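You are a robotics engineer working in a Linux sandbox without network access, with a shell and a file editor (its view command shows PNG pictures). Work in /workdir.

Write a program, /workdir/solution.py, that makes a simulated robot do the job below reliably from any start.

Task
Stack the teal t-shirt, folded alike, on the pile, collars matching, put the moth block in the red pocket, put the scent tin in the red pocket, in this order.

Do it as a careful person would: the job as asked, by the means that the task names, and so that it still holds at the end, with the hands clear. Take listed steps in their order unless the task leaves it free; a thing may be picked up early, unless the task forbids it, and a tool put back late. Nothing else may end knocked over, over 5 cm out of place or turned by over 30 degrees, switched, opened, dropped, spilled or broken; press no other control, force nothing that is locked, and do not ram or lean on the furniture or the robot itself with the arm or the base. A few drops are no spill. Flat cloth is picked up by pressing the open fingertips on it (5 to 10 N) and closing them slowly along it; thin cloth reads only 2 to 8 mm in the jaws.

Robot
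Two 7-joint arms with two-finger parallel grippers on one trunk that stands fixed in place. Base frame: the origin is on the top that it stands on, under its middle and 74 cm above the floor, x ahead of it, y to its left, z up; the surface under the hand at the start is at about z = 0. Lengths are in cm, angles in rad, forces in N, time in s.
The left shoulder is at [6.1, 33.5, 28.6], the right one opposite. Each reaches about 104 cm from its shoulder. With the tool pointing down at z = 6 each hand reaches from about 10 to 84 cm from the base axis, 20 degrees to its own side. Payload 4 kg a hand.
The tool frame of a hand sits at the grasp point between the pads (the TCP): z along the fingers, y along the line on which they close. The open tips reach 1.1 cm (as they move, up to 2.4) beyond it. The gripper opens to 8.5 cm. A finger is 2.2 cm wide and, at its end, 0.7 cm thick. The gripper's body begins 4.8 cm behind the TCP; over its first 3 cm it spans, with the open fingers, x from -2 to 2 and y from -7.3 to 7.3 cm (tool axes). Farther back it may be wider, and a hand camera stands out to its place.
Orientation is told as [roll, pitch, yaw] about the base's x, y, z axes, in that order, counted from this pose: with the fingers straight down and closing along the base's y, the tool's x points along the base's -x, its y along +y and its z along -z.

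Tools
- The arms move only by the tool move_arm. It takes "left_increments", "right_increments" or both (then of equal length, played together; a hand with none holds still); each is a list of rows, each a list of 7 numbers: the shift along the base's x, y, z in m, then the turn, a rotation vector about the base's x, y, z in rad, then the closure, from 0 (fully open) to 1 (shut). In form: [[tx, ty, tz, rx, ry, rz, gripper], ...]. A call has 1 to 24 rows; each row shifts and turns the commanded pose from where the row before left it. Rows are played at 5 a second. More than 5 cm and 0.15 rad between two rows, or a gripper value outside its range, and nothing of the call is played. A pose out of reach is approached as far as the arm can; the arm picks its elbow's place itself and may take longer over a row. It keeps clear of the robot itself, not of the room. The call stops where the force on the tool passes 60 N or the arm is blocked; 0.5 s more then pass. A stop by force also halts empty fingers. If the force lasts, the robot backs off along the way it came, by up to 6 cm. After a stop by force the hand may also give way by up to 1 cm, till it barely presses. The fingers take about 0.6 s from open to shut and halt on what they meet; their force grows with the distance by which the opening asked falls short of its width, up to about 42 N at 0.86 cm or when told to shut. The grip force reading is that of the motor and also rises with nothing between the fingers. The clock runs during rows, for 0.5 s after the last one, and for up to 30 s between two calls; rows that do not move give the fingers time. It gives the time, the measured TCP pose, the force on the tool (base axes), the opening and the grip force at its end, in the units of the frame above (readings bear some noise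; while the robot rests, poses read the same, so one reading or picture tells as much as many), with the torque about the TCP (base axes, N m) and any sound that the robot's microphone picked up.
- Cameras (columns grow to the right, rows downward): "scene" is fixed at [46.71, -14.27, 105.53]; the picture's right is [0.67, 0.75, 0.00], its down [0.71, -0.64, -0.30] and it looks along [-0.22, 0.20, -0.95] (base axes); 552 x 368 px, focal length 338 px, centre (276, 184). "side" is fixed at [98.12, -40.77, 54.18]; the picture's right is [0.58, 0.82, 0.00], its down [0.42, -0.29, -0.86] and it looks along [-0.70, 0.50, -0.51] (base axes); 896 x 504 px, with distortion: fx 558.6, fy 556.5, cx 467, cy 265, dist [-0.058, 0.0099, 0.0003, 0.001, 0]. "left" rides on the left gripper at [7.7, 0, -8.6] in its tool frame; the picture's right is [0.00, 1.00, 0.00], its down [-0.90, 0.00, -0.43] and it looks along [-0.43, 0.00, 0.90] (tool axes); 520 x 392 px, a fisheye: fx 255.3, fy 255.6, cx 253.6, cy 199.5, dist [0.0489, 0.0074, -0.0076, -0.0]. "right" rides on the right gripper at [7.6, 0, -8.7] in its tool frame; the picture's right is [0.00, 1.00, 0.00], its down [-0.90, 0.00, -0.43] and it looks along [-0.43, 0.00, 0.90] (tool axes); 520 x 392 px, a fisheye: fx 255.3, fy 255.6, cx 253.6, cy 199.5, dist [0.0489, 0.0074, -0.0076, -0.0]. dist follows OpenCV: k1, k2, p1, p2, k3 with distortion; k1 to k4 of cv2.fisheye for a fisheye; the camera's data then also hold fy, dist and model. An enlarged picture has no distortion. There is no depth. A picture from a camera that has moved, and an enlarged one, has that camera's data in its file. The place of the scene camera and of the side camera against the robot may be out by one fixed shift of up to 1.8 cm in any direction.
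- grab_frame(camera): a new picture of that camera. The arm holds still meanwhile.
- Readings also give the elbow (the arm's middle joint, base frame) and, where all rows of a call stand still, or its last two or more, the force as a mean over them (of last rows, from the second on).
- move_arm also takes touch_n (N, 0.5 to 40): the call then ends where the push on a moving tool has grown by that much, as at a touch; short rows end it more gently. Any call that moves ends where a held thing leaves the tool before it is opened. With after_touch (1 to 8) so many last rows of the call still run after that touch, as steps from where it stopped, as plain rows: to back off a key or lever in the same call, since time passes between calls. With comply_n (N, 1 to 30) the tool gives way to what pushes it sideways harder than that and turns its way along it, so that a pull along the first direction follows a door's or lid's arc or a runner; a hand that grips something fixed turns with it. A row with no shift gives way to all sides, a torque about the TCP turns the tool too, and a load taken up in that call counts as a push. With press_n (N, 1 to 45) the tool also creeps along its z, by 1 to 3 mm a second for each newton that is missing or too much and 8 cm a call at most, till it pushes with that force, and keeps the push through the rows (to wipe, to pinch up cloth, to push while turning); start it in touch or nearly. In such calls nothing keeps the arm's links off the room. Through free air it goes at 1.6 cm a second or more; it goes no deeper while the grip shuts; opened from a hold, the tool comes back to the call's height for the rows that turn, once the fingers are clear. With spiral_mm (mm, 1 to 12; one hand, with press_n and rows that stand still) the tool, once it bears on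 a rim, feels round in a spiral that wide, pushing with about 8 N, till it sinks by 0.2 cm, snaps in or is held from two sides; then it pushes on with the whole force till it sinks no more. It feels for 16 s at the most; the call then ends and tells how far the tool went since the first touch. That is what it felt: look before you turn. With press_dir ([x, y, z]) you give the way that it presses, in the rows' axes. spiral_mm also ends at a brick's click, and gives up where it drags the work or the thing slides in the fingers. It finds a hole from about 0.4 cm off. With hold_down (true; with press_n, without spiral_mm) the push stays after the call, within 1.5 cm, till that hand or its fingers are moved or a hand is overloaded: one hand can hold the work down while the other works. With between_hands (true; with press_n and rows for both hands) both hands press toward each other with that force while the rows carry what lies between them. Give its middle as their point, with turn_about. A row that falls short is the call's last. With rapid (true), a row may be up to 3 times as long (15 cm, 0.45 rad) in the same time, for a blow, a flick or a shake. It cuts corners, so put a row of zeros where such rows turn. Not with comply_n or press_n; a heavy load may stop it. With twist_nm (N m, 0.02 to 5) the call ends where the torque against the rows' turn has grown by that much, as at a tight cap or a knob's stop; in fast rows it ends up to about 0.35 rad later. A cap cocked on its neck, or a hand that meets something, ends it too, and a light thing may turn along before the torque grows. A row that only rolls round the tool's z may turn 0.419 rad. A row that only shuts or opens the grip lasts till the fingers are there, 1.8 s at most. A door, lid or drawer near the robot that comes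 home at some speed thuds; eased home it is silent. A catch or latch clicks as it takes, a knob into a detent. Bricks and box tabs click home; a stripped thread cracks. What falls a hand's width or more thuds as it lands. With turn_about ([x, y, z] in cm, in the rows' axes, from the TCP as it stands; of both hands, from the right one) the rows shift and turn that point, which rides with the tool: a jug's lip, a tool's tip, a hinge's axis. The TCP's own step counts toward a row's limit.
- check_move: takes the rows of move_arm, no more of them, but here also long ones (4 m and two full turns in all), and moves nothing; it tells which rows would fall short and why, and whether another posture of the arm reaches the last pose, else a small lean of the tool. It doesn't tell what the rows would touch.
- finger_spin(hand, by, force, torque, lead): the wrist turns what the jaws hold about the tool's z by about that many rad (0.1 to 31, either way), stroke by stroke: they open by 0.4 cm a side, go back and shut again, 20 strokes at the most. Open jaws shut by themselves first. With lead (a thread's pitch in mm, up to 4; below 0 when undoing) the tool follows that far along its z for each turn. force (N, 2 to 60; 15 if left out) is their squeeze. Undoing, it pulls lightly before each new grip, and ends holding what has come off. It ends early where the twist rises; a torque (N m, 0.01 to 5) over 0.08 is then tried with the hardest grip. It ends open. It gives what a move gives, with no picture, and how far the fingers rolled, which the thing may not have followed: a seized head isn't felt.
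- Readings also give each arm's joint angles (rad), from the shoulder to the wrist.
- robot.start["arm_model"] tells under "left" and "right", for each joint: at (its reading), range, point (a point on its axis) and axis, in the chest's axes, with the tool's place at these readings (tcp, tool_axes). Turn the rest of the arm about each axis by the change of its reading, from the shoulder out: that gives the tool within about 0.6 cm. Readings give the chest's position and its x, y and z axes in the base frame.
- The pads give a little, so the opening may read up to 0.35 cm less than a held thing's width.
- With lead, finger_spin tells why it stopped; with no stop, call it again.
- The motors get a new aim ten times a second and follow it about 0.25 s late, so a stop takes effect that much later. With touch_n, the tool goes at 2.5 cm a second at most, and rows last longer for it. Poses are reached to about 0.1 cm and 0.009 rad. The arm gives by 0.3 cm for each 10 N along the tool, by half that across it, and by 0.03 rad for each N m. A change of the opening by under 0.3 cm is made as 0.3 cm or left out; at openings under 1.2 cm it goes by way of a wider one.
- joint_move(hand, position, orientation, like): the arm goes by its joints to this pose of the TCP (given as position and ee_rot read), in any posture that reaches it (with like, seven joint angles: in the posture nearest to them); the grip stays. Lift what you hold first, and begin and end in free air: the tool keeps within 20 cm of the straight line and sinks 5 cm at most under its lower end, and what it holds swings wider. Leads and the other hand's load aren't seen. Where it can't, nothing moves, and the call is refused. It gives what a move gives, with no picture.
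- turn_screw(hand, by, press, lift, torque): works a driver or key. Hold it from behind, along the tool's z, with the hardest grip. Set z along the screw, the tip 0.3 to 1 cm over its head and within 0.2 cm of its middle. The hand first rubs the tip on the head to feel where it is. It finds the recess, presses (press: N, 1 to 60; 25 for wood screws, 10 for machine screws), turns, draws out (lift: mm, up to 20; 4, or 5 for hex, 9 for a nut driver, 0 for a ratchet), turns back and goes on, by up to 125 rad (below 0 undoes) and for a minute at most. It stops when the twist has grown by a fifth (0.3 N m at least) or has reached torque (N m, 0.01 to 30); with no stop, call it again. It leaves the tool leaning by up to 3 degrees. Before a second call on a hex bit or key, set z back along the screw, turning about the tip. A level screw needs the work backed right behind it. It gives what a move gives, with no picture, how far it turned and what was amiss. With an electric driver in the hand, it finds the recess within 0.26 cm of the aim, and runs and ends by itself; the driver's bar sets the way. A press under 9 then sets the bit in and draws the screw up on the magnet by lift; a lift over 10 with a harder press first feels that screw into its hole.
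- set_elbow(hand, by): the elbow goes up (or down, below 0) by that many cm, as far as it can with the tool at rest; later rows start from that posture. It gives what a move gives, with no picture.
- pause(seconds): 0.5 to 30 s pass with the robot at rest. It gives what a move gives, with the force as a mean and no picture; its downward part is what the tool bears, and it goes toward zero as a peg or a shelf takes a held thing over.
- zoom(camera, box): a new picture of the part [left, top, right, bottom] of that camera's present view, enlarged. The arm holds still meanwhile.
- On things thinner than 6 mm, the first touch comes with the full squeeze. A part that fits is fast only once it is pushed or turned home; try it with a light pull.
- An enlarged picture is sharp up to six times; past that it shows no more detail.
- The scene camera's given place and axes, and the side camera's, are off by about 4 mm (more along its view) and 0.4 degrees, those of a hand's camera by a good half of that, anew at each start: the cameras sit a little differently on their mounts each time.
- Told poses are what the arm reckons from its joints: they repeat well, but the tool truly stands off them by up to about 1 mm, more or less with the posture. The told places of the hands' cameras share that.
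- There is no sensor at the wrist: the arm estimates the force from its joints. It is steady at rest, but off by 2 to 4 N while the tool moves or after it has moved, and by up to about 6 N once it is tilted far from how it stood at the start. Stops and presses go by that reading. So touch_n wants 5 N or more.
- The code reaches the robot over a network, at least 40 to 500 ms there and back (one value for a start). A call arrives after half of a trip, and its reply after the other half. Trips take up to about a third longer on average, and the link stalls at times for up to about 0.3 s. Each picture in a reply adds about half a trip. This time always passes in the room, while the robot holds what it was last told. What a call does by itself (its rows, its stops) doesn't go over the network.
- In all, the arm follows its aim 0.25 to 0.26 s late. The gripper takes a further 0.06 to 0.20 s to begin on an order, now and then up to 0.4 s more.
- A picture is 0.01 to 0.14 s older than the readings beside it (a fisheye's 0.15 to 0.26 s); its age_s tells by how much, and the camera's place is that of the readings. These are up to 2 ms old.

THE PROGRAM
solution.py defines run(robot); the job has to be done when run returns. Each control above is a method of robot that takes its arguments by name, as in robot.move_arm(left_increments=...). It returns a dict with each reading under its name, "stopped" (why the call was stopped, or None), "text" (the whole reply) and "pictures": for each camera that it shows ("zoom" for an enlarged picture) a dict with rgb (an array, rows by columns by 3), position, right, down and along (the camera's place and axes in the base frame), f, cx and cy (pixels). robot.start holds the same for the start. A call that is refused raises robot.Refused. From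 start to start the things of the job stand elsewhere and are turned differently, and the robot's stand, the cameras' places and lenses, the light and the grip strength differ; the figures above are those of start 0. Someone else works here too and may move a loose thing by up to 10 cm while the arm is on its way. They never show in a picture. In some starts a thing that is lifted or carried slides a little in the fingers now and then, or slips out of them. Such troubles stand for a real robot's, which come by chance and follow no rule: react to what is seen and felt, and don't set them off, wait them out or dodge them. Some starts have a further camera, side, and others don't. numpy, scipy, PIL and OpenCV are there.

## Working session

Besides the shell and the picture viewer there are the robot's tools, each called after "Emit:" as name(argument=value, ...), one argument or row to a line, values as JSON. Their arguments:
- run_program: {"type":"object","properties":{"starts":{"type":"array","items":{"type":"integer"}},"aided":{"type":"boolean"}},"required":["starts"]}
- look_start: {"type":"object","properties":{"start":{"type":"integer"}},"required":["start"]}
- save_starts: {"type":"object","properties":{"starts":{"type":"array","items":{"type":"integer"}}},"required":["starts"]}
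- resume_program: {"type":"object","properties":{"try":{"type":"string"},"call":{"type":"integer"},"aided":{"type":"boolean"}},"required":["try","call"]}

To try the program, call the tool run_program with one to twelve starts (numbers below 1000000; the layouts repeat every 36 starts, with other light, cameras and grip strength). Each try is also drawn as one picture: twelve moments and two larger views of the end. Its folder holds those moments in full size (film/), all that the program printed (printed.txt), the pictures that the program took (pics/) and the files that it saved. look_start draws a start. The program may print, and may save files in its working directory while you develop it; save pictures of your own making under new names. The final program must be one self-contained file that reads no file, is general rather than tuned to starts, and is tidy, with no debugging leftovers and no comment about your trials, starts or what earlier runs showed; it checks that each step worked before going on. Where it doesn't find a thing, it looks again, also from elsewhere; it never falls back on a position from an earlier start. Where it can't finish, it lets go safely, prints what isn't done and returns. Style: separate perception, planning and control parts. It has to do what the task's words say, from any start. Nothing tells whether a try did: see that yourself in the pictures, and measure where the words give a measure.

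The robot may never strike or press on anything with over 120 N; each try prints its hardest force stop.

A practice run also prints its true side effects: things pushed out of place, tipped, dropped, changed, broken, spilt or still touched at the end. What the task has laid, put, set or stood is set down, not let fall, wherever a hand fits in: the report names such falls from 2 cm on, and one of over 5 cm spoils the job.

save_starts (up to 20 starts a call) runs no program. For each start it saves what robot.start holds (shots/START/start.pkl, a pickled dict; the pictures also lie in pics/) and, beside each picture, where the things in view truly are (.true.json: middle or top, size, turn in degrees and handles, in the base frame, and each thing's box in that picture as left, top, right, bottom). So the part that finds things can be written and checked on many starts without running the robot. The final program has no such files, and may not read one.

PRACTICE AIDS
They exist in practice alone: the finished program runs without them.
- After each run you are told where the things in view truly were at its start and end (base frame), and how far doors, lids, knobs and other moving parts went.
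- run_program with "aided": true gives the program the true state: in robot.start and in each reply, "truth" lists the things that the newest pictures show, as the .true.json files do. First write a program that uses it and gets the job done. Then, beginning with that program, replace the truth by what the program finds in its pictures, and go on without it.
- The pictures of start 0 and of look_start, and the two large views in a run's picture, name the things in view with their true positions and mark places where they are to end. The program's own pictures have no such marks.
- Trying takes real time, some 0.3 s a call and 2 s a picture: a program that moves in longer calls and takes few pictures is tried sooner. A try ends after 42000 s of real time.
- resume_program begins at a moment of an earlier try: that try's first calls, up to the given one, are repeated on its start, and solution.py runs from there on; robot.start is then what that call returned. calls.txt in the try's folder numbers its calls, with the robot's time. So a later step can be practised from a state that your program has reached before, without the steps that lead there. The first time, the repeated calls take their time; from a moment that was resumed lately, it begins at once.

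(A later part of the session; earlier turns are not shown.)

```bash
cd /workdir && cat src/4_job.py
```

```text
# -------------------------------------------------------------------------------- the job

class Job:
    """Looks, decides what comes next, has it done, and looks again."""

    LOOKOUTS = ((31, -28), (50, -35), (28, -52), (24, -12), (48, -12), (50, -56))

    def __init__(self, robot):
        self.arms = Arms(robot)
        self.table = self.pile = self.pocket = None
        self.shirt_at = np.array([44.0, 32.0])
        self.flat = None
        self.is_untouched, self.is_stacked = True, False
        self.steps_left = 30
        self.loose_side = np.zeros(2)
        self.times_laid = self.thin_grips = self.trails_due = self.times_shaken = 0
        self.has_seemed_moved = False
        self.places, self.stowed = {}, {}
        self.shortcomings = []

    def park(self, hand, out=36):
        rest = look_pose(hand, (38, SIDE[hand] * out), 36.0)
        if self.arms.miss({hand: rest}) > 12:
            self.arms.rise(12, [hand])
            self.arms.swing(hand, rest)

    def look_down(self, hand, xy, z=44.0):
        """A picture from above a place, with the other hand out of the way."""
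        self.arms.rise(12)
        self.park(OTHER[hand])
        if self.arms.width(hand) < FULL_GAP - 0.5:
            self.arms.follow({hand: self.arms.pose(hand).moved(rise=1.0, gap=FULL_GAP)})
        self.arms.swing(hand, look_pose(hand, xy, z))
        return self.arms.look(hand)

    # the scene

    def on_table(self, point):
        return point[0] < self.table.far and self.pile.distance(point) > 2 and self.pocket.distance(point) > 1

    def survey(self):
        views = []
        for lookout in self.LOOKOUTS:
            views.append(self.look_down('right', lookout))
            self.pocket = find_pocket(views[-1])
            self.pile = find_pile(views[-1])
            if self.pile and self.pocket:
                break
        else:
            raise Trouble('the pile and the red pocket were not found')
        views.append(self.look_down('right', self.pile.at(0, 4), 38.0))
        self.update_tray(views[-1])
        far = find_table_edge(views[-1], 0)
        view = self.look_down('left', self.shirt_at)
        self.table = Table(max(far, find_table_edge(view, 0)), find_table_edge(view, 1), [])
        outline = find_shirt(view, 0.3)
        if outline is not None:
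            self.shirt_at = outline.mean(0)
        for item in (BLOCK, TIN):
            found = (find_item(view, item, DISH_FLOOR, self.on_table) for view in views)
            self.places[item] = next((place for place in found if place), None) or self.locate(item)
        self.table.obstacles = self.obstacles()

    def update_tray(self, view):
        self.pocket = find_pocket(view) or self.pocket
        self.pile = find_pile(view) or self.pile
        if abs(self.pile.yaw - self.pocket.yaw) < 0.08:
            self.pile.yaw = self.pocket.yaw

    def obstacles(self):
        block, tin = (self.places[item].origin for item in (BLOCK, TIN))
        return [Frame((block + tin) / 2, angle(tin - block), *DISH_SIZE),
                Frame(self.pocket.at(0, -TRAY_SIZE[1] / 2 + POCKET_SIZE[1] / 2 + 0.75), self.pocket.yaw, *TRAY_SIZE),
                Frame(SHOULDER['left'][:2], 0.0, 11, 11), Frame(np.array([2.0, 0.0]), 0.0, 11, 10)]

    # the shirt

    def see_shirt(self):
        """A view from right above the shirt, and its outline."""
        for spot in (None, None, (44, 30), (40, 0), (40, -30), (30, 40), None):
            aim = self.shirt_at if spot is None else np.array(spot, float)
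            view = self.look_down('left' if aim[1] > -10 else 'right', aim)
            outline = find_shirt(view, 0.3)
            if outline is not None:
                self.shirt_at = (outline.min(0) + outline.max(0)) / 2
                is_heap = np.ptp(outline, axis=0).max() < 32
                if view.sees_whole(outline, 0.3) and norm(self.shirt_at - aim) < (4 if is_heap else 12):
                    return view, outline
        raise Trouble('the teal t-shirt was not found')

    def take_cloth(self, pinches, outline, surface=0.0, hover=6.0):
        """Goes to both pinches, makes sure that the cloth has not been moved meanwhile, and takes it."""
        above = {hand: reaching(hand, pinch.pose.but(z=hover)) for hand, pinch in pinches.items()}
        approach = plan_approach(above)
        for hand in sorted(HANDS, key=lambda hand: norm(self.arms.pose(hand).xy - outline.mean(0))):
            self.arms.swing(hand, approach[hand])
        self.arms.follow(above, counts=(3,))
        is_there = [still_there(self.arms.look(hand), outline, pinches[hand].pose.xy, surface + 0.3) for hand in HANDS]
        if not all(is_there) and not self.has_seemed_moved:
            self.has_seemed_moved = True
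            raise Trouble('the shirt seems to have been moved')
        self.has_seemed_moved = False
        return self.arms.pinch(pinches, surface)

    def drop_at_end(self, hands):
        """Lets go of the shirt at the left end of the lane, along which it now lies."""
        self.arms.release({hand: [self.arms.pose(hand).moved(rise=rise, gap=7.0) for rise in (0, 7)] for hand in hands})
        self.forget_shape(choose_lane(self.table) + [0, 22])
        self.loose_side = np.array([0, -1])

    def forget_shape(self, shirt_at):
        self.shirt_at, self.flat, self.is_untouched = shirt_at, None, False
        self.loose_side, self.times_laid, self.thin_grips = np.zeros(2), 0, 0

    def open_up(self, outline, hem):
        """Shakes the shirt out by two tips; a folded or tangled one is first trailed out by its loose end."""
        first, second = find_tips(outline, hem, self.loose_side)
        pinches = (if_feasible(self.table, plan_tip_pinches, first, second)
                   or if_feasible(self.table, plan_tip_pinches, second, first))
        if pinches and (hem or not self.trails_due):
            self.shake_out(outline, pinches)
            self.times_shaken += 1
            self.trails_due = 2 * (self.times_shaken % 5 == 0)
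        else:
            self.fetch(plan_single_pinch(outline, self.table, self.loose_side))
            self.trails_due, self.times_shaken = max(self.trails_due - 1, 0), 0

    def shake_out(self, outline, pinches):
        """Hangs the shirt from two tips (in a heap that is untouched, its cuffs) and lays it along the lane."""
        held = self.take_cloth(pinches, outline, hover=10.0)
        span, z = (CUFF_SPAN, 36) if self.is_untouched else (min(stance(held)[2] - 1, 44), 42)
        self.arms.carry(plan_hoist(held, choose_lane(self.table), span, z))
        if not self.is_untouched:
            self.arms.stretch(46)
        self.hook('hoisted')
        self.arms.carry(plan_drag(self.arms.poses(), 33 if self.is_untouched else 41))
        self.drop_at_end(HANDS)

    def fetch(self, pinches):
        """Takes the shirt with one hand, feeling for how high it lies, and trails it out."""
        (hand, pinch), = pinches.items()
        self.park(OTHER[hand], 56)
        self.arms.swing(hand, reaching(hand, pinch.pose.but(z=14.0)))
        self.arms.follow({hand: pinch.pose}, touch_n=8)
        self.arms.pinch(pinches, max(self.arms.pose(hand).z - 0.5, 0.0))
        self.trail_out(hand)

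    def trail_out(self, hand):
        self.park(OTHER[hand], 56)
        self.arms.carry(plan_trail(hand, self.arms.pose(hand), self.table))
        self.drop_at_end([hand])

    def lay_flat(self, outline, hem, pinches):
        site = choose_folding_site(self.table)
        held = self.take_cloth(pinches, outline)
        lift, lay = plan_lay_flat(held, hem, site)
        self.arms.carry(lift)
        self.hook('hem up')
        self.arms.carry(lay)
        self.arms.release({hand: sweeping(hand, pose, -site.along, 2.5) for hand, pose in self.arms.poses().items()})
        self.shirt_at = site.at(SHIRT_LENGTH / 2)
        self.flat = site
        self.times_laid += 1

    def fold_side(self, outline, shirt, fold):
        held = self.take_cloth(plan_side_pinches(outline, shirt, fold.side), outline)
        self.trails_due = 2
        self.arms.carry(plan_side_fold(held, shirt, fold), step=3.5)
        self.arms.release({hand: sweeping(hand, pose, -fold.side * shirt.across, fold.sweep[hand])
                           for hand, pose in self.arms.poses().items()})

    def double(self, outline, strip):
        self.hook('strip')
        held = self.take_cloth(plan_shoulder_pinches(outline, strip), outline, surface=0.4)
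        stops = plan_doubling(held, strip)
        self.arms.carry(stops[:1], step=3.5)
        self.shirt_at = strip.at(8)
        self.arms.carry(stops[1:], step=3.5)
        self.arms.release({hand: sweeping(hand, pose, -unit(strip.yaw - SIDE[hand] * SLANT), 2.5)
                           for hand, pose in self.arms.poses().items()})

    def take_packet(self, outline, packet):
        """Lifts the packet by its fold; if the fingers hold no more than its outer layers, puts it back."""
        held = self.take_cloth(plan_fold_pinches(outline, packet, 2.8 + 0.4 * self.thin_grips), outline, surface=0.4)
        lift = plan_packet_lift(held, packet)
        self.arms.carry(lift[:1], step=4.0)
        if min(self.arms.width(hand) for hand in HANDS) < 0.4 and self.thin_grips < 2:
            self.thin_grips += 1
            self.arms.follow({hand: pose.moved(0.5 * packet.along, 1.0) for hand, pose in held.items()})
            self.release_fold(packet)
            raise Trouble('the fingers caught only some layers of the fold')
        return held, lift[1:]

    def release_fold(self, frame):
        self.arms.release({hand: plan_fold_release(hand, pose, frame) for hand, pose in self.arms.poses().items()})

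    def transfer(self, outline, packet):
        self.hook('packet')
        self.update_tray(self.look_down('right', self.pile.at(0, 4), 38.0))
        held, lift = self.take_packet(outline, packet)
        before_pile = plan_stacking(held, packet, self.pile)[0]
        self.arms.carry(lift + [before_pile], step=4.0)
        self.hook('hanging')
        self.follow_pocket(find_pocket_by_end(self.arms.look('right'), self.pocket.yaw))
        self.arms.carry(plan_stacking(held, packet, self.pile), step=2.5)
        self.hook('laid')
        self.release_fold(self.pile)
        self.forget_shape(self.pile.origin)
        self.is_stacked = True

    def pat_down(self):
        self.hook('stacked')
        self.park('left')
        pats = plan_pats(self.pile)
        self.arms.swing('right', pats[0].moved(rise=4.0))
        self.arms.follow(*({'right': pose} for pose in pats))
        self.hook('patted')

    def take_off_pile(self, view):
        outline = find_shirt(view, PILE_TOP + 0.8)
        if outline is not None:
            self.fetch(plan_collar_pinch(outline, self.pile))

    def follow_pocket(self, pocket):
        """If the pocket has plainly been moved, the pile on the same tray has gone with it."""
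        if pocket and 2.5 < norm(pocket.origin - self.pocket.origin) < 14:
            self.pile = replace(self.pile, origin=pocket.at(*self.pocket.local(self.pile.origin)), yaw=pocket.yaw)
            self.pocket = pocket

    def put_shirt_down(self):
        """After a mishap: cloth that is still held high goes back to where it was taken, or is trailed out."""
        arms = self.arms
        holding = [hand for hand in HANDS if arms.holds_cloth(hand)]
        if any(arms.pose(hand).z > 7 for hand in holding):
            if arms.miss({hand: arms.pinched[hand] for hand in holding}) < 20:
                arms.follow({hand: arms.pinched[hand].moved(rise=0.5) for hand in holding})
            elif len(holding) == 1:
                self.trail_out(holding[0])
                self.trails_due = max(self.trails_due, 1)
        arms.let_go()

    def hook(self, name):
        pass

    def next_fold(self, outline):
        """The step that follows for a shirt lying face down at the folding site, if its shape calls for one."""
        shirt = find_hem(outline, self.flat.yaw, 21)
        if shirt and shirt.length > SHIRT_LENGTH - 4:
            if shirt.width > 29:
                self.flat = shirt
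                return lambda: self.fold_side(outline, shirt, FIRST_FOLD)
            if shirt.width > PILE_WIDTH + 2.3 and self.flat.width:
                unfolded = replace(self.flat, origin=shirt.at(0, (shirt.width - self.flat.width) / 2))
                return lambda: self.fold_side(outline, unfolded, SECOND_FOLD)
            strip = find_hem(outline, shirt.yaw, 36)
            if strip and -4.5 < strip.width - PILE_WIDTH < 2.3:
                return lambda: self.double(outline, strip)
        packet = find_packet(outline, self.flat.yaw)
        if packet and abs(packet.length - PILE_LENGTH) < 4 and -4.5 < packet.width - PILE_WIDTH < 3:
            return lambda: self.transfer(outline, packet)
        return None

    def advance_shirt(self, is_stuck):
        """Does the step that the shirt's present shape calls for."""
        view, outline = self.see_shirt()
        if is_stuck:
            self.trails_due = 1
            return self.open_up(outline, None)
        hem, is_face_up = find_open_hem(outline), shows_front(view, outline, 0.3)
        fold = self.flat and not (hem and is_face_up) and self.next_fold(outline)
        if fold:
            return fold()
        pinches = hem and self.times_laid < 2 and if_feasible(self.table, plan_hem_pinches, outline, hem, is_face_up)
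        return self.lay_flat(outline, hem, pinches) if pinches else self.open_up(outline, hem)

    def fold_and_stack(self, on_pile):
        """Works on the shirt till it lies on the pile; `on_pile` is a view of it if it has to come off first."""
        self.is_stacked, mishaps = False, 0
        while not self.is_stacked:
            if not self.steps_left:
                raise Trouble('the t-shirt could not be folded')
            self.steps_left -= 1
            try:
                if mishaps:
                    self.put_shirt_down()
                elif on_pile:
                    self.take_off_pile(on_pile)
                on_pile = None
                self.advance_shirt(is_stuck=mishaps >= 3)
                mishaps = 0
            except Trouble as trouble:
                print(f'Trying again: {trouble}.')
                mishaps += 1

    def stack_shirt(self):
        """Folds and stacks the shirt, and does it again while it lies badly and enough steps are left."""
        view = None
        while self.steps_left > 14:
            self.fold_and_stack(view)
            self.pat_down()
            view = self.look_down('right', self.pile.origin, 34.0)
            self.follow_pocket(find_pocket(view))
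            fault = find_fault(view, self.pile)
            if not fault:
                return
            print(f'The t-shirt is not stacked neatly: {fault}.')
        self.shortcomings.append('stacking the teal t-shirt neatly')

    # the block and the tin

    def locate(self, item):
        known = self.places.get(item)
        for spot in ([] if known is None else [known.origin + [4, 0]]) + list(self.LOOKOUTS):
            place = find_item(self.look_down('right', spot, 36.0), item, DISH_FLOOR, self.on_table)
            if place:
                return place
        raise Trouble(f'the {item.name} was not found')

    def pick(self, item):
        """Hovers over the item till it is seen right under the hand, then takes it."""
        arms = self.arms
        for _ in range(4):
            grasp = plan_grasp(item, self.places[item], DISH_FLOOR)
            hover = reaching('right', grasp.moved(-9 * grasp.lean, 9.0))
            arms.swing('right', hover)
            place = find_item(arms.look('right'), item, DISH_FLOOR, self.on_table)
            is_under = place and norm(place.origin - grasp.xy) < 2.5
            self.places[item] = place or self.locate(item)
            if is_under:
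                break
        else:
            raise Trouble(f'the {item.name} does not keep its place')
        grasp = plan_grasp(item, place, DISH_FLOOR)
        arms.follow({'right': grasp.moved(-3.5 * grasp.lean, 3.5)})
        arms.follow({'right': grasp}, touch_n=10)
        if arms.miss({'right': grasp}) > 0.6:
            raise Trouble(f'the fingers did not get round the {item.name}')
        arms.follow({'right': grasp.but(gap=item.length - 0.75)}, counts=(3,))
        self.check_held(item)
        return grasp.but(gap=item.length - 0.75)

    def check_held(self, item):
        if abs(self.arms.width('right') - item.length) > 0.5:
            raise Trouble(f'the {item.name} is not in the hand')

    def is_in_pocket(self, item):
        view = self.look_down('right', self.pocket.origin, 26.0)
        self.pocket = find_pocket(view) or self.pocket
        place = find_item(view, item, POCKET_FLOOR, lambda point: self.pocket.distance(point) < 0)
        if place:
            self.stowed[item] = place.origin
        return place is not None

    def deliver(self, item, held):
        """Sets the held item on the pocket's floor, at another spot if something is in the way."""
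        arms = self.arms
        for attempt, station in enumerate(choose_stations(self.pocket, self.stowed.values())):
            way, down = plan_delivery(held, DISH_FLOOR, self.pocket, self.pile, station)
            if attempt:
                way = [arms.pose('right').but(z=way[-1].z), way[-1]]
            arms.follow(*({'right': pose} for pose in way), step=3.5)
            self.check_held(item)
            arms.follow({'right': down}, touch_n=9)
            if arms.miss({'right': down}) < 1.4:
                opened = arms.pose('right').but(gap=item.length + 1.5)
                arms.follow({'right': opened}, {'right': opened.moved(-6 * opened.lean, 6.0)}, counts=(3,))
                return
        raise Trouble(f'the {item.name} did not get into the pocket')

    def stow(self, item):
        for _ in range(5):
            if self.is_in_pocket(item):
                return
            try:
                self.deliver(item, self.pick(item))
            except Trouble as trouble:
                print(f'Trying again: {trouble}.')
                self.arms.let_go()
        if not self.is_in_pocket(item):
            raise Trouble(f'the {item.name} was not seen in the pocket')


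def run(robot):
    job = Job(robot)
    steps = [('finding the things', job.survey),
             ('stacking the teal t-shirt on the pile', job.stack_shirt),
             ('putting the moth block in the red pocket', lambda: job.stow(BLOCK)),
             ('putting the scent tin in the red pocket', lambda: job.stow(TIN))]
    for index, (_, step) in enumerate(steps):
        try:
            step()
        except (Trouble, robot.Refused) as trouble:
            print(f'Stopped: {trouble}.')
            job.shortcomings += [name for name, _ in steps[index:]]
            job.arms.let_go()
            break
    print(f'Not done: {"; ".join(job.shortcomings)}.' if job.shortcomings else 'Done.')
```

```bash
cd /workdir && cat src/1_perception.py
```

```text
# ----------------------------------------------------------------------------- perception

MAP_CORNER, MAP_SIZE, MAP_SCALE = np.array([-5.0, -85.0]), (95, 165), 5

COLOURS = {
    'teal': lambda r, g, b: (g - r > 0.2 * (g + r) + 0.015) & (b < 1.45 * g),
    'yellow': lambda r, g, b: (g > 0.82 * r) & (g < 1.15 * r) & (b < 0.68 * g) & (g > 0.45),
    'orange': lambda r, g, b: (g > 0.52 * r) & (g < 0.72 * r) & (b < 0.48 * r) & (r > 0.55),
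    'red': lambda r, g, b: (g < 0.56 * r) & (np.abs(g - b) < 0.15 * r) & (r > 0.2),
    'brick': lambda r, g, b: (b * r > g * (g + 0.12 * r)) & (g > 0.42 * r) & (g < 0.84 * r) & (b < g) & (r > 0.2),
    'purple': lambda r, g, b: (b > 1.25 * g) & (r > 1.08 * g) & (b > 0.85 * r) & (b > 0.2),
    'table': lambda r, g, b: (r < 1.2 * b) & (r > 0.6 * b) & (np.abs(2 * g - r - b) < 0.2 * g) & (g > 0.45),
    'dark': lambda r, g, b: (np.maximum(g, b) < 0.36) & (np.abs(g - r) < 0.05),
}


def cell_points(cells):
    return MAP_CORNER + np.asarray(cells, float) / MAP_SCALE


def point_cells(points):
    cells = np.rint((points - MAP_CORNER) * MAP_SCALE).astype(int)
    return tuple(np.clip(cells, 0, np.array(MAP_SIZE) * MAP_SCALE - 1).T)


def morph(mask, operation, size):
    disc = cv2.getStructuringElement(cv2.MORPH_ELLIPSE, (int(size * MAP_SCALE) | 1,) * 2)
    return cv2.morphologyEx(mask.astype(np.uint8), operation, disc) > 0


def outlines(mask, least_area):
    """The outlines of a map's patches as points on the table, largest first."""
    found = cv2.findContours(mask.astype(np.uint8), cv2.RETR_EXTERNAL, cv2.CHAIN_APPROX_NONE)[0]
    found = sorted(found, key=cv2.contourArea, reverse=True)
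    return [cell_points(c[:, 0, ::-1]) for c in found if cv2.contourArea(c) > least_area * MAP_SCALE ** 2]


def area(outline):
    return cv2.contourArea(outline.astype(np.float32))


def bounding_frame(outline, near_yaw=None):
    """The smallest rectangle round an outline, pointing along its length or nearest to `near_yaw`."""
    centre, (first, second), degrees = cv2.minAreaRect(outline.astype(np.float32))
    yaw = np.radians(degrees)
    if near_yaw is None:
        yaw = wrap(yaw if first > second else yaw + np.pi / 2, np.pi)
    else:
        yaw = near_yaw + wrap(yaw - near_yaw, np.pi / 2)
    return Frame(np.array(centre), yaw, np.ptp(outline @ unit(yaw)), np.ptp(outline @ perp(unit(yaw))))


class View:
    """A picture of a hand's fisheye camera, with its colours balanced so that the table is white."""

    def __init__(self, picture):
        self.origin = np.array(picture['position'], float)
        self.axes = np.array([picture[key] for key in ('right', 'down', 'along')], float)
        self.focal = np.array([picture['f'], picture['fy']])
        self.centre = np.array([picture['cx'], picture['cy']]) - 0.5
        self.lens = np.array([1.0, *picture['dist']])[::-1]
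        rgb = np.asarray(picture['rgb'], np.float32)
        samples = rgb.reshape(-1, 3)[::7]
        high = samples.max(1)
        pale = samples[(samples.min(1) > 0.68 * high) & (high > 110)]
        white = np.median(pale, 0) if len(pale) > 200 else np.full(3, 200, np.float32)
        self.rgb = cv2.GaussianBlur(rgb / white, (3, 3), 0.6)
        self.maps = {}

    def pixels(self, points):
        local = (points - self.origin) @ self.axes.T
        radius = norm(local[..., :2]) + 1e-9
        off_axis = np.arctan2(radius, local[..., 2])
        bent = np.where(off_axis < 1.12, off_axis * np.polyval(self.lens, off_axis ** 2), 100.0)
        return self.centre + self.focal * local[..., :2] * (bent / radius)[..., None]

    def onto(self, points, z):
        """Where points in space seem to lie on the level plane at height z."""
        rays = points - self.origin
        return self.origin[:2] + rays[..., :2] * ((z - self.origin[2]) / rays[..., 2:])

    def map(self, z):
        """The picture redrawn as seen from straight above, true for things at height z."""
        if z not in self.maps:
            cells = np.moveaxis(np.indices(np.array(MAP_SIZE) * MAP_SCALE), 0, -1)
            points = np.dstack([cell_points(cells), np.full(cells.shape[:2], z)])
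            where = self.pixels(points).astype(np.float32)
            self.maps[z] = cv2.remap(self.rgb, where[..., 0], where[..., 1], cv2.INTER_LINEAR)
        return self.maps[z]

    def mask(self, colour, z):
        return COLOURS[colour](*np.moveaxis(self.map(z), -1, 0))

    def hidden(self, z):
        """What lies outside the picture or behind a gripper."""
        return morph(morph(self.mask('dark', z), cv2.MORPH_OPEN, 1.5), cv2.MORPH_DILATE, 1.0)

    def sees_whole(self, outline, z):
        return self.hidden(z)[point_cells(outline)].sum() < 5


def find_table_edge(view, axis):
    """Where the table ends ahead (axis 0) or to the left (axis 1), as far as this view shows."""
    top = morph(view.mask('table', 0.0) | view.mask('teal', 0.0), cv2.MORPH_CLOSE, 1.5)
    outline = outlines(morph(top, cv2.MORPH_OPEN, 3.0), 100)[0]
    sideways = outline[:, 1 - axis] - view.origin[1 - axis]
    bands = [outline[np.abs(sideways - offset) < 1, axis] for offset in range(-16, 17, 4)]
    return float(np.median([band.max() for band in bands if len(band)]))


def find_pile(view):
    """The top shirt of the pile, pointing from its collar, at the robot's end, to its fold."""
    z = PILE_TOP - 0.6
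    red, _, blue = np.moveaxis(view.map(z), -1, 0)
    orange = view.mask('orange', z)
    core = morph(orange, cv2.MORPH_OPEN, 6.0)
    if not core.any():
        return None
    paleness = blue / (red + 1e-6)
    for limit in np.percentile(paleness[core], (40, 15, 3)) + 0.06:
        mask = morph(orange & (paleness < limit), cv2.MORPH_CLOSE, 0.6)
        body = morph(morph(mask, cv2.MORPH_OPEN, 5.0), cv2.MORPH_DILATE, 2.5)
        for outline in outlines(morph(mask & body, cv2.MORPH_OPEN, 1.0), 200):
            pile = bounding_frame(outline)
            if 19 < pile.length < 25 and 15 < pile.width < 21 and area(outline) > 0.8 * pile.length * pile.width:
                return Frame(pile.at(-0.3), pile.yaw, PILE_LENGTH, PILE_WIDTH)
    return None


def find_pocket(view):
    red = view.mask('red', POCKET_RIM)
    for outline in outlines(morph(red, cv2.MORPH_CLOSE, 7.0), 80):
        pocket = bounding_frame(outline)
        if abs(pocket.length - POCKET_SIZE[0]) < 3.5 and abs(pocket.width - POCKET_SIZE[1]) < 2.5:
            return pocket
    return None


def find_pocket_by_end(view, near_yaw):
    """The pocket, from a view that shows no more than its far part."""
    for outline in outlines(morph(view.mask('red', POCKET_RIM), cv2.MORPH_CLOSE, 7.0), 60):
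        part = bounding_frame(outline, near_yaw)
        end = part.at(part.length / 2)
        if abs(part.width - POCKET_SIZE[1]) < 2 and not view.hidden(POCKET_RIM)[point_cells(end + part.along)]:
            return Frame(end - POCKET_SIZE[0] / 2 * part.along, part.yaw, *POCKET_SIZE)
    return None


def solid_points(item, place, floor):
    """Points whose hull is the item, standing at `place` on a surface at height `floor`."""
    if item.is_round:
        ring = place.origin + item.width / 2 * unit(np.linspace(0, 2 * np.pi, 24, endpoint=False))
    else:
        ring = np.array([place.at(a * item.length / 2, b * item.width / 2) for a in (-1, 1) for b in (-1, 1)])
    return np.vstack([np.c_[ring, np.full(len(ring), z)] for z in (floor, floor + item.height)])


def find_item(view, item, floor, allowed):
    """The item's place, found by fitting its solid shape to patches of its colour where `allowed`."""
    z = floor + item.height / 2
    directions = unit(np.linspace(0, 2 * np.pi, 24, endpoint=False))
    mask = morph(morph(view.mask(item.colour, z), cv2.MORPH_OPEN, 0.6), cv2.MORPH_CLOSE, item.label_width)
    mask &= morph(morph(mask, cv2.MORPH_OPEN, 1.8), cv2.MORPH_DILATE, 1.0)
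    best, least_error = None, 0.45
    for outline in outlines(mask, 0.5 * item.length * item.width):
        rough = bounding_frame(outline)
        if rough.length > 2.5 * item.length or not allowed(rough.origin) or not view.sees_whole(outline, z):
            continue
        extents = (outline @ directions.T).max(0)

        def misfit(guess):
            shape = view.onto(solid_points(item, Frame(guess[:2], guess[2]), floor), z)
            return (shape @ directions.T).max(0) + guess[3] - extents

        for turn in (0.0, np.pi / 2):
            fit = least_squares(misfit, [*rough.origin, rough.yaw + turn, 0.0],
                                bounds=([-np.inf] * 3 + [-0.4], [np.inf] * 3 + [0.3]))
            error = np.sqrt(np.mean(fit.fun ** 2))
            if error < least_error:
                best, least_error = Frame(fit.x[:2], fit.x[2], item.length, item.width), error
    return best


def shirt_mask(view, z):
    return morph(view.mask('teal', z), cv2.MORPH_OPEN, 0.5)


def find_shirt(view, z):
    """The teal shirt's outline, with its yellow print counted in."""
    teal = shirt_mask(view, z)
    printed = morph(view.mask('yellow', z), cv2.MORPH_OPEN, 1.0) & morph(teal, cv2.MORPH_DILATE, 6.0)
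    found = outlines(teal | (morph(teal | printed, cv2.MORPH_CLOSE, 1.5) & morph(printed, cv2.MORPH_DILATE, 2.0)), 80)
    return found[0] if found else None


def shows_front(view, outline, z):
    """Whether the print on the shirt's front lies on top."""
    inside = np.zeros(view.map(z).shape[:2], np.uint8)
    cv2.fillPoly(inside, [np.stack(point_cells(outline)[::-1], -1).astype(np.int32)], 1)
    return (view.mask('yellow', z) & (inside > 0)).sum() > 18 * MAP_SCALE ** 2


def find_tips(outline, hem, loose_side):
    """Two tips to shake the shirt out by, each pointing into the cloth.

    They are the sleeves if the hem is known, else the tip that hung lowest and the one farthest from it."""
    if hem:
        points = [corner_of(outline, hem, 1, side) for side in SIDE.values()]
    else:
        spans = norm(outline[:, None] - outline[None])
        first = np.argmax(outline @ loose_side + 0.3 * spans.max(1))
        points = outline[[first, spans[first].argmax()]]
    tips = [Frame(point, angle(outline[norm(outline - point) < 3.0].mean(0) - point)) for point in points]
    return sorted(tips, key=lambda tip: tip.origin.sum())


def fit_edge(points):
    """Offset, slope and scatter of a nearly level run of points (position, height)."""
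    slope, offset = np.polyfit(points[:, 0], points[:, 1], 1)
    misses = np.abs(points[:, 1] - offset - slope * points[:, 0])
    kept = points[misses <= np.percentile(misses, 80)]
    slope, offset = np.polyfit(kept[:, 0], kept[:, 1], 1)
    return offset, slope, misses.std()


def side_edges(outline, frame, first, last):
    """The left and right edges of the outline between two stations along a frame."""
    local = frame.local(outline)
    stations = np.arange(first, last, 0.5)
    cuts = [(station, local[np.abs(local[:, 0] - station) < 0.3, 1]) for station in stations]
    cuts = [(station, cut.max(), cut.min()) for station, cut in cuts if len(cut)]
    return np.array(cuts).reshape(-1, 3)


def find_hem(outline, near_yaw, depth):
    """The straight end of a lying shirt whose sides run straight for `depth`, pointing to its collar."""
    hem = Frame(outline.mean(0), near_yaw)
    for _ in range(3):
        local = hem.local(outline)
        edges = side_edges(outline, hem, local[:, 0].min() + 4, local[:, 0].min() + depth)
        if len(edges) < 10:
            return None
        offset, slope, _ = fit_edge(np.c_[edges[:, 0], edges[:, 1:].mean(1)])
        hem = Frame(hem.at(0, offset), hem.yaw + np.arctan(slope), width=np.median(edges[:, 1] - edges[:, 2]))
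    local = hem.local(outline)
    end = local[(local[:, 0] < local[:, 0].min() + 5) & (np.abs(local[:, 1]) < hem.width / 2 - 2.5)]
    if len(end) < 20 or np.ptp(end[:, 1]) < hem.width - 7:
        return None
    offset, slope, scatter = fit_edge(end[:, ::-1])
    if abs(slope) > 0.25 or scatter > 0.7:
        return None
    return Frame(hem.at(offset), hem.yaw, local[:, 0].max() - offset, hem.width)


def find_open_hem(outline):
    """The hem of a shirt that lies mostly open, whichever way round: the straight end that fits best."""
    best, least_misfit = None, 3.2
    for yaw in np.arange(0, 2 * np.pi, 0.4):
        hem = find_hem(outline, yaw, 13)
        if hem and 28 < hem.width < 35:
            along, across = hem.local(outline).T
            beyond = np.maximum(np.abs(across) - np.interp(along, *zip(*SHIRT_SHAPE)), 0).mean()
            span = norm(corner_of(outline, hem, -1, 1) - corner_of(outline, hem, -1, -1))
            misfit = abs(span - HEM_SPAN) + 3 * beyond
            if misfit < least_misfit:
                best, least_misfit = hem, misfit
    return best


def find_packet(outline, near_yaw):
    """The doubled shirt, pointing from its collar's tips to its fold."""
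    fold = find_hem(outline, near_yaw + np.pi, 17)
    return fold and replace(fold, origin=fold.at(fold.length), yaw=fold.yaw - np.pi)


def extreme_point(outline, direction):
    return outline[np.argmax(outline @ unit(direction))]


def corner_of(outline, frame, end, side):
    """The corner at the frame's back (end -1) or front (end 1), on its left (side 1) or right."""
    return extreme_point(outline, frame.yaw + side * (np.pi / 2 - end * 0.65))


def find_fault(view, pile):
    """What is wrong with the way that the shirt lies on the pile, if anything."""
    z = PILE_TOP + 0.8
    outline = find_shirt(view, z)
    if outline is None:
        return 'it is not on the pile'
    local = pile.local(outline)
    overhang = np.array([-local.min(0), local.max(0)]) - [pile.length / 2, pile.width / 2]
    if np.abs(overhang).max() > 2.5 or np.abs(overhang.sum(0)).max() > 2.5:
        return 'its edges do not match those of the pile'
    edges = np.abs(side_edges(outline, pile, -7, 9)[:, 1:])
    box = bounding_frame(outline)
    if (edges.max(0) - np.median(edges, 0)).max() > 2.0 or area(outline) < 0.8 * box.length * box.width:
        return 'it is not square'
    if not shows_front(view, outline, z):
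        return 'its front is not on top'
    return None


def still_there(view, outline, point, z):
    """Whether the cloth round a point still lies as its outline says."""
    offsets = np.stack(np.meshgrid(*[np.arange(-3, 3.1, 0.5)] * 2), -1).reshape(-1, 2)
    probes = point + offsets[norm(offsets) <= 3]
    depth = np.array([cv2.pointPolygonTest(outline.astype(np.float32), tuple(p.tolist()), True) for p in probes])
    cells = point_cells(probes)
    telling = (np.abs(depth) > 0.9) & ~view.hidden(z)[cells]
    return not telling.any() or np.mean((shirt_mask(view, z)[cells] != (depth > 0))[telling]) < 0.2
```

```bash
cd /workdir && cat dev/tail.py; cat dev/mock2.py; cat dev/mockall.sh; cat tmp/e22.py; cat dev/ed.py; cat dev/v11.py
```

```text
# ============================ development only ============================
import os as _os, time as _time, traceback as _tb, inspect as _inspect
VARIANTS = {}
#VARIANTS#
_START = int(_os.getcwd().split('start')[-1].split('_')[0])
TUNE = dict(VARIANTS.get(_START, VARIANTS.get(None, {})))
globals().update(TUNE.get('set', {}))
_LOG = open('log.txt', 'w')
def _log(*a): print(*a, file=_LOG, flush=True)
class _Spy:
    def __init__(s, robot): s.r = robot; s.start = robot.start; s.Refused = robot.Refused; s.n = 0; s.t0 = _time.time(); s.clock = robot.start['clock']; s.pics = 0; s.job = None
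    def __getattr__(s, name):
        def call(**kw):
            s.n += 1; t = _time.time()
            if t - s.t0 > TUNE.get('cap', 5200): raise RuntimeError('time cap')
            who = [f.function for f in _inspect.stack(0)[1:9] if f.function not in ('follow', 'run', '_run', '<lambda>', 'advance_shirt', 'stack_shirt', '<module>')][:3]
            try: r = getattr(s.r, name)(**kw)
            except s.Refused as e:
                _log(f'#{s.n} {name} {who} REFUSED {e}'); raise
            head = f"#{s.n} [{_time.time()-s.t0:.0f}s] {'<'.join(who)} {name} real {_time.time()-t:.0f}"
            if name in ('grab_frame', 'zoom'):
                T = {x['name']: x for x in r.get('truth') or []}
                _log(head, kw, {k: {a: b for a, b in v.items() if a in ('centre', 'own_corners', 'neck', 'top_z', 'lies_open', 'yaw', 'corners')} for k, v in T.items() if k[:4] in ('teal', 'moth', 'scen')})
                return r
            if 'clock' in r:
                line = ''
                for h in HANDS:
                    if kw.get('hand') == h or h + '_increments' in kw:
                        line += f" | {h[0]} {np.round(r[h+'_position'],1).tolist()} w {r[h+'_grip_width']} g {r[h+'_gripper_force']} F {r[h+'_ft_force']} q {np.round(r[h+'_joint angles'],1).tolist()}".replace(', ', ' ')
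                _log(head, f"sim {r['clock']-s.clock:.1f}", 'STOP ' + str(r['stopped']) if r['stopped'] else '', line); s.clock = r['clock']
                for l in r['text'].split('\n'):
                    if l and not l.startswith(('clock', 'left_', 'right_', 'chest')) and 'joints allow' not in l: _log('    !', l[:300])
            return r
        return call
_ROUND = ['']
def _save(name, view, z):
    cv2.imwrite(name + ('' if name[:5] == 'shirt' else _ROUND[0]) + '.png', (view.map(z)[..., ::-1] * 205).clip(0, 255).astype(np.uint8))
_see = Job.see_shirt
def _see_shirt(self):
    view, outline = _see(self); self.k = getattr(self, 'k', 0) + 1; _save(f'shirt{self.k}', view, 0.3)
    h = self.flat and find_hem(outline, self.flat.yaw, 21)
    _log('PACKET', self.flat and find_packet(outline, self.flat.yaw))
    _log('SHIRT', self.k, h, h and side_edges(outline, h, 2, 41)[::12, 1:].round(1).T.tolist()); return view, outline
Job.see_shirt = _see_shirt
def _shot(self, name):
    r = self.arms.robot; cam = 'side' if 'side' in r.start['pictures'] else 'scene'
    cv2.imwrite(f'{name}{_ROUND[0]}_side.png', r.grab_frame(camera=cam)['pictures'][cam]['rgb'][..., ::-1])
def _zoom(self, name, hand, point, half):
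    v = self.arms.look(hand); u = v.pixels(point); box = [int(max(0, u[0] - half)), int(max(0, u[1] - half)), int(min(520, u[0] + half)), int(min(392, u[1] + half))]
    cv2.imwrite(name + _ROUND[0] + '_zoom.png', self.arms.robot.zoom(camera=hand, box=box)['pictures']['zoom']['rgb'][..., ::-1]); return v
def _low_look(self, name):
    p = self.pile; self.arms.swing('right', reaching('right', Pose(p.at(-12, -12), 14.0, p.yaw + 0.8, 0.9 * unit(p.yaw + 0.8), FULL_GAP)))
    _zoom(self, name + '_low', 'right', np.r_[p.origin, PILE_TOP], 150)
def _top_look(self, name):
    self.look_down('right', self.pile.origin, 34.0); v = _zoom(self, name, 'right', np.r_[self.pile.origin, PILE_TOP], 115); _save(name, v, PILE_TOP + 1)
    o = find_shirt(v, 5.6); l = self.pile.local(o); _log('MISFITS', name, self.pile, (np.array([-l[:, 0].min() - 11.45, l[:, 0].max() - 11.45, -l[:, 1].min() - 9.45, l[:, 1].max() - 9.45]).round(1), round(area(o)), _fault(v, self.pile)))
_fault = find_fault
def find_fault(view, pile):
    f = _fault(view, pile); _ROUND[0] += 'b'
    if TUNE.pop('redo', None): TUNE.update(TUNE.get('then', {})); return 'redo on purpose'
    return f if TUNE.get('may_redo') else None
def _hook(self, name):
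    _log('HOOK', name); a = self.arms
    drop = TUNE.get('drop')
    if drop and drop[0] == name:
        TUNE['drop'] = None; a.follow({drop[1]: a.pose(drop[1]).moved(rise=0.3, gap=4.0)}, counts=(3,)); raise Trouble('dropped on purpose')
    if name == 'hanging':
        v = a.look('right'); _save('hanging', v, POCKET_RIM); _log('POCKET', self.pocket, find_pocket(v), find_pocket_by_end(v, self.pocket.yaw))
    if name in ('strip', 'packet'): _zoom(self, name, 'left', np.r_[self.shirt_at, 0], 130)
    if name in ('hanging', 'turning', 'laid') or name == 'hoisted' and not self.is_untouched: _shot(self, name + str(getattr(self, 'k', '') if name == 'hoisted' else ''))
    if name == 'stacked': _top_look(self, name)
    if name == 'patted':
        _top_look(self, name); _low_look(self, name)
Job.hook = _hook
_fold = Job.fold_side
def _fold_side(self, *a):
    if TUNE.get('until_flat') and not TUNE.get('drop') and not TUNE.get('redo'): raise RuntimeError('far enough')
    _fold(self, *a)
Job.fold_side = _fold_side
_site = choose_folding_site
def choose_folding_site(table):
    s = _site(table); __import__('pickle').dump((table.far, table.left, [vars(o) for o in table.obstacles]), open('table.pkl', 'wb')); _log('SITE', s.origin, round(s.yaw, 2), 'far', round(table.far), 'left', round(table.left)); return s
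_feasible = if_feasible
def if_feasible(table, plan, *a):
    r = _feasible(table, plan, *a)
    try:
        p = {h: q.pose for h, q in plan(*a).items()}
        _log('FEASIBLE', plan.__name__, bool(r), {h: q.xy.round().tolist() for h, q in p.items()}, 'gap %.1f' % arm_gap(*(arm_line(h, p[h].xy[None], 3.0, p[h].lean[None]) for h in HANDS))[0], 'room %.1f' % min(table.room(q.xy) for q in p.values()))
    except Trouble as t: _log('FEASIBLE', plan.__name__, t)
    return r
_run = run
def run(robot):
    _log('TUNE', TUNE)
    try: _run(_Spy(robot))
    except Exception:
        _log(_tb.format_exc()); print(_tb.format_exc()[-120:])
"""Offline stand-in: arm kinematics, flat-shaded pictures and a scripted shirt."""
import sys,os,pickle,json,glob,numpy as np,cv2
sys.path[:0]=['/workdir','/workdir/dev']
from kin import Arm,R0; import data
from scipy.spatial.transform import Rotation as Rot
n=int(sys.argv[1]); d=f'/workdir/tmp/dry_start{n}'; os.makedirs(d,exist_ok=True); os.chdir(d)
import solution as S
def shape(f,k):
    s=[x for x in data.snaps('/workdir/runs/004_start8') if 'left' in x[0]][k]; C=S.find_shirt(S.View(data.pic(s[0])),.3); return f(C).local(C)
def heapframe(C): a,b=S.find_tips(C,None,np.zeros(2)); return S.Frame(a.origin,S.angle(b.origin-a.origin))
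HEAP=shape(heapframe,0); OUT=shape(lambda C:S.find_hem(C,1.6,13),1); FLAT=shape(lambda C:S.find_hem(C,.3,20),2)
def seg(p,q,a,b):
    t=np.linspace(0,1,12)[:,None]; return np.linalg.norm((p+t*(q-p))[:,None]-(a+t*(b-a))[None],axis=2).min()
class Mock:
    class Refused(Exception): pass
    def __init__(s):
        s.start=pickle.load(open(f'/workdir/shots/{n}/start.pkl','rb')); s.T=T=data.truth(n); s.s=dict(s.start,text='',stopped=None); s.worst={}
        s.arm={h:Arm(s.start,h) for h in S.HANDS}
        for a in s.arm.values(): a.rng[2]=[-1e-3,1e-3]
        s.q={h:np.array(s.start[h+'_joint angles']) for h in S.HANDS}; s.fresh={h:True for h in S.HANDS}
        t=np.array(T['teal t-shirt']['own_corners'])[:,:2]; f=S.Frame(t[2],S.angle(t[3]-t[2])); f.origin=f.at(-1.6); s.put(f,HEAP)
        s.left=T['teal t-shirt']['centre'][1]+16; s.far=61.2 if n in(9,14,16) else 71.3
        if 'red pocket' in T: p=T['red pocket']; s.pocket=S.Frame(np.array(p['top'][:2]),np.radians(p['yaw']-90))
        else: s.pocket=S.Frame(np.array([53.,-28]),0.)
        s.items={i:S.Frame(np.array(T[i.name]['centre'][:2]),np.radians(T[i.name]['yaw']+90)) for i in(S.BLOCK,S.TIN)}; s.held=None
        s.left=max(s.left,s.pocket.origin[1]+66)
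    def put(s,f,L,z=.3): s.shirt=np.c_[f.origin+L[:,:1]*f.along+L[:,1:]*f.across,np.full(len(L),z)]
    def warn(s,key,val,msg):
        import inspect; w=[f.function for f in inspect.stack(0) if f.function in('survey','fetch','trail_out','turn_over','shake_out','lay_flat','fold_side','double','transfer','stack','stow','see_shirt','pat_down','put_shirt_down','stack_shirt')][0]
        k=(w,key)
        if val>s.worst.get(k,(-1e9,))[0]: s.worst[k]=(val,msg)
    def set(s,h,p,R,q0):
        q0=np.array(q0,float); q0[2]=0; q,ep,er=s.arm[h].ik(np.array(p),R,q0,150); s.q[h]=q
        if ep>.5 or er>.05: s.warn(h+' short',ep+10*er,f'{np.round(p)} {ep:.1f} {er:.2f} q{q.round(1)}')
        if q[3]>2.5: s.warn(h+' j4',q[3],f'{q[3]:.2f} {np.round(p)}')
        if abs(q[5])<.1: s.warn(h+' j6',-abs(q[5]),f'{q[5]:.2f} {np.round(p)}')
        if abs(q[6])>2.85: s.warn(h+' j7',abs(q[6]),f'{q[6]:.2f}')
        s.s[h+'_position']=list(p); s.s[h+'_ee_rot']=list(R.as_euler('xyz')); s.s[h+'_joint angles']=list(q)
    def caps(s,h):
        x,R,P,A=s.arm[h].fk(s.q[h]); sh=S.SHOULDER[h]; g=3.0+.27*s.s[h+'_grip_width']
        return dict(base=(sh*[1,1,0],sh,4.7),upper=(sh,P[3],4.7),fore=(P[3],P[5],4.5),wrist=(P[5],x-R[:,2]*13,4.4),knuckle=(x-R[:,2]*6.5-R[:,1]*g,x-R[:,2]*6.5+R[:,1]*g,2),cam=(x+R@[7.7,0,-8.6],x+R@[7.7,0,-12],2.6))
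    def clear(s):
        if any(s.fresh.values()): return
        L,Rr=s.caps('left'),s.caps('right'); M=dict(mast=(np.array([2,0,0.]),np.array([2,0,100.]),2))
        own=lambda C:({k:C[k] for k in('wrist','knuckle','cam')},{k:C[k] for k in('base','upper')})
        for nm,(A,B) in dict(arms=(L,Rr),lmast=(L,M),rmast=(Rr,M),lown=own(L),rown=own(Rr)).items():
            c,w=min((seg(a[0],a[1],b[0],b[1])-a[2]-b[2],(i,j)) for i,a in A.items() for j,b in B.items())
            if c<3: s.warn(nm,-c,f"{c:.1f} {w} L{np.round(s.s['left_position'])} R{np.round(s.s['right_position'])}")
    def joint_move(s,hand,position,orientation,like):
        s.s=dict(s.s); s.fresh[hand]=False; s.set(hand,position,Rot.from_euler('xyz',orientation),like); s.clear(); return s.s
    def move_arm(s,**k):
        s.s=dict(s.s); H=[h for h in S.HANDS if h+'_increments' in k]; N=len(k[H[0]+'_increments']); assert N<=24
        for i in range(N):
            for h in H:
                r=k[h+'_increments'][i]; assert np.linalg.norm(r[:3])<=.05 and np.linalg.norm(r[3:6])<=.15 and 0<=r[6]<=1,r
                p=np.array(s.s[h+'_position'])+np.array(r[:3])*100; R=Rot.from_rotvec(r[3:6])*Rot.from_euler('xyz',s.s[h+'_ee_rot'])
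                if s.fresh[h]: s.s[h+'_position']=list(p)
                else: s.set(h,p,R,s.q[h])
                w=max(.5,8.5*(1-r[6]))
                if h=='right':
                    tip=(p+2.4*R.apply([0,0,-1])); hd=S.angle(R.apply([0,1,0]))
                    for it,f in s.items.items():
                        if s.held is None and np.linalg.norm(f.origin-tip[:2])<1 and tip[2]<2 and w<it.length: s.held=it
                    if s.held:
                        s.items[s.held]=S.Frame(tip[:2],hd)
                        if w>s.held.length: s.held=None
                        else: w=s.held.length
                s.s[h+'_grip_width']=w
            if i%2==(N-1)%2: s.clear()
        s.s['clock']+=.5+.2*N; return s.s
    def zoom(s,camera,box): return dict(s.s,pictures=dict(zoom=s.start['pictures']['left']))
    def grab_frame(s,camera):
        if camera not in S.HANDS: return dict(s.s,pictures=s.start['pictures'])
        R=Rot.from_euler('xyz',s.s[camera+'_ee_rot']).as_matrix()@R0
        c=dict(s.start['pictures'][camera],position=s.s[camera+'_position']+R@[7.7,0,-8.6],right=R@[0,1,0],down=R@[-.902,0,-.431],along=R@[-.431,0,.902],rgb=np.full((392,520,3),(150,100,60),np.uint8))
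        V=S.View(c); im=c['rgb']
        def poly(P,col,dense=True):
            P=np.array(P,float)
            if dense: P=np.vstack([a+np.linspace(0,1,60)[:,None]*(b-a) for a,b in zip(P,np.roll(P,-1,0))])
            l=(P-V.origin)@V.axes.T; r=np.linalg.norm(l[:,:2],axis=1); t=np.arctan2(r,l[:,2]); u=V.centre+V.focal*l[:,:2]*(np.where(t<1.3,t*np.polyval(V.lens,t*t),t*1.07)/r)[:,None]
            u=(u*16).astype(np.int32); cv2.fillPoly(im,[u if dense is not None else cv2.convexHull(u)],col,cv2.LINE_AA,4)
        box=lambda f,a,b,z:[[*f.at(i*a/2,j*b/2),z] for i,j in((1,1),(1,-1),(-1,-1),(-1,1))]
        poly([[s.far,s.left,0],[s.far,s.left-128,0],[s.far-80,s.left-128,0],[s.far-80,s.left,0]],(200,200,200))
        poly(box(S.Frame(s.pocket.at(0,-11.5),s.pocket.yaw),28,31,3.2),(180,137,97)); poly(box(s.pocket,26.8,6.8,3.6),(170,45,42)); poly(box(s.pocket,25.6,5.6,3.6),(180,137,97))
        poly(box(S.Frame(s.pocket.at(0,-15.25),s.pocket.yaw),21.8,18.1,4.2),(205,127,74))
        for it,f in s.items.items(): poly(S.solid_points(it,f,.4),(150,105,178) if it.is_round else (190,102,80),None)
        poly(s.shirt,(60,135,125),False)
        if s.shirt[0,2]>5: poly(box(S.Frame(s.shirt[:,:2].mean(0),0.),7,7,5.8),(200,185,70))
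        if s.s[camera+'_grip_width']>6:
            for x in(150,365): cv2.fillPoly(im,[np.array([[x-12,240],[x+12,240],[x+(x-257)*.6+45,392],[x+(x-257)*.6-45,392]],np.int32)],(25,25,25))
        return dict(s.s,pictures={camera:c})
M=Mock(); BOX=np.array([[a*11.,b*9] for a,b in((1,1),(1,-1),(-1,-1),(-1,1))])
def after(name,fn):
    old=getattr(S.Job,name)
    def new(self,*a): r=old(self,*a); fn(self,*a); return r
    setattr(S.Job,name,new)
after('shake_out',lambda j,*o:M.put(S.Frame(j.shirt_at+[4.5,-13.5],1.65),OUT))
after('trail_out',lambda j,*a:M.put(S.Frame(j.shirt_at+[-6,8],1.5),np.c_[24*np.cos(np.arange(0,6.28,.05)),8*np.sin(np.arange(0,6.28,.05))]))
after('lay_flat',lambda j,*a:M.put(j.flat,FLAT))
def folded(j,o,f,fold,hw=float(os.environ.get('HW',8.4))):
    side=fold.side
    L=f.local(M.shirt[:,:2]); L[:,1]=side*np.minimum(side*L[:,1],hw); M.put(f,L)
after('fold_side',folded)
after('double',lambda j,o,f:M.put(S.Frame(f.at(8),f.yaw),np.vstack([a+np.linspace(0,1,30)[:,None]*(b-a) for a,b in zip(BOX,np.roll(BOX,-1,0))]),1.))
for nm in('transfer',): after(nm,lambda j,*a:M.put(j.pile,np.vstack([a+np.linspace(0,1,30)[:,None]*(b-a) for a,b in zip(BOX,np.roll(BOX,-1,0))]),5.8))
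import io,contextlib; o=io.StringIO()
with contextlib.redirect_stdout(o): S.run(M)
site=[l for l in open('log.txt') if l.startswith('SITE')]
print(n,o.getvalue().replace('\n',' | ')[-700:],site and site[0][5:-1],f"clock {M.s['clock']:.0f}")
for k,v in M.worst.items(): print('    ',k,v[1])
cd /workdir; (for i in ${@:-$(seq 0 19)}; do echo $i; done | xargs -P2 -I{} sh -c 'python3 dev/mock2.py {} > tmp/mock_{}.txt 2>&1'); for i in ${@:-$(seq 0 19)}; do cat tmp/mock_$i.txt; done | grep -v "'arms') [12]" | grep -v "mast') [23]" | grep -v -E "RuntimeWarn|dq\*=" | sed 's/misfits.*print 0.0 | //' | cut -c1-700
import sys,glob,numpy as np
sys.path[:0]=['/workdir/dev']
from edges import S,V
np.set_printoptions(linewidth=200,suppress=True,precision=1)
o=S.find_shirt(V('/workdir/runs/011_start37/shirt1.png'),.3); c0=np.array([50.7,38.8]); a0=S.angle(np.array([12.9,15.9]))
def gap(P): 
    L,R=(S.arm_line(h,P[h].xy[None],3.0,P[h].lean[None])[0] for h in S.HANDS); D=S.norm(L[:,None]-R[None]); i,j=np.unravel_index(D.argmin(),D.shape); return f'{D.min()-9.2:.1f}({i},{j})'
for deg,x,y in((5,29,40),(5,32,40),(20,29,40),(35,29,40),(10,29,30),(10,32,50),(20,26,40),(51,29.7,40.8)):
    t=np.radians(deg)-a0; p=(o-c0)@np.array([[np.cos(t),np.sin(t)],[-np.sin(t),np.cos(t)]])+[x,y]
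    P={h:q.pose for h,q in S.plan_tip_pinches(*S.find_tips(p,None,np.zeros(2))).items()}
    print(deg,x,y,{h:(q.xy,round(float(q.heading),2),q.lean) for h,q in P.items()})
    for name,(r,l) in dict(right=(1,0),left=(0,1),both=(1,1)).items():
        row=[]
        for a in (0,.15,.3,.45,.6):
            try: row.append(gap({'right':S.reaching('right',P['right'].but(lean=P['right'].lean-a*r*S.unit(P['right'].heading))),'left':S.reaching('left',P['left'].but(lean=P['left'].lean+a*l*S.unit(P['left'].heading)))}))
            except S.Trouble: row.append('x')
        print('   ',name,*row)
def sub(p,a,b):
    p='/workdir/'+p; s=open(p).read(); assert s.count(a)>=1,(p,a); open(p,'w').write(s.replace(a,b))
def between(p,a,b,new):
    p='/workdir/'+p; s=open(p).read(); i=s.index(a); j=s.index(b,i); open(p,'w').write(s[:i]+new+s[j:])
VARIANTS={None: dict(cap=6500)}
```

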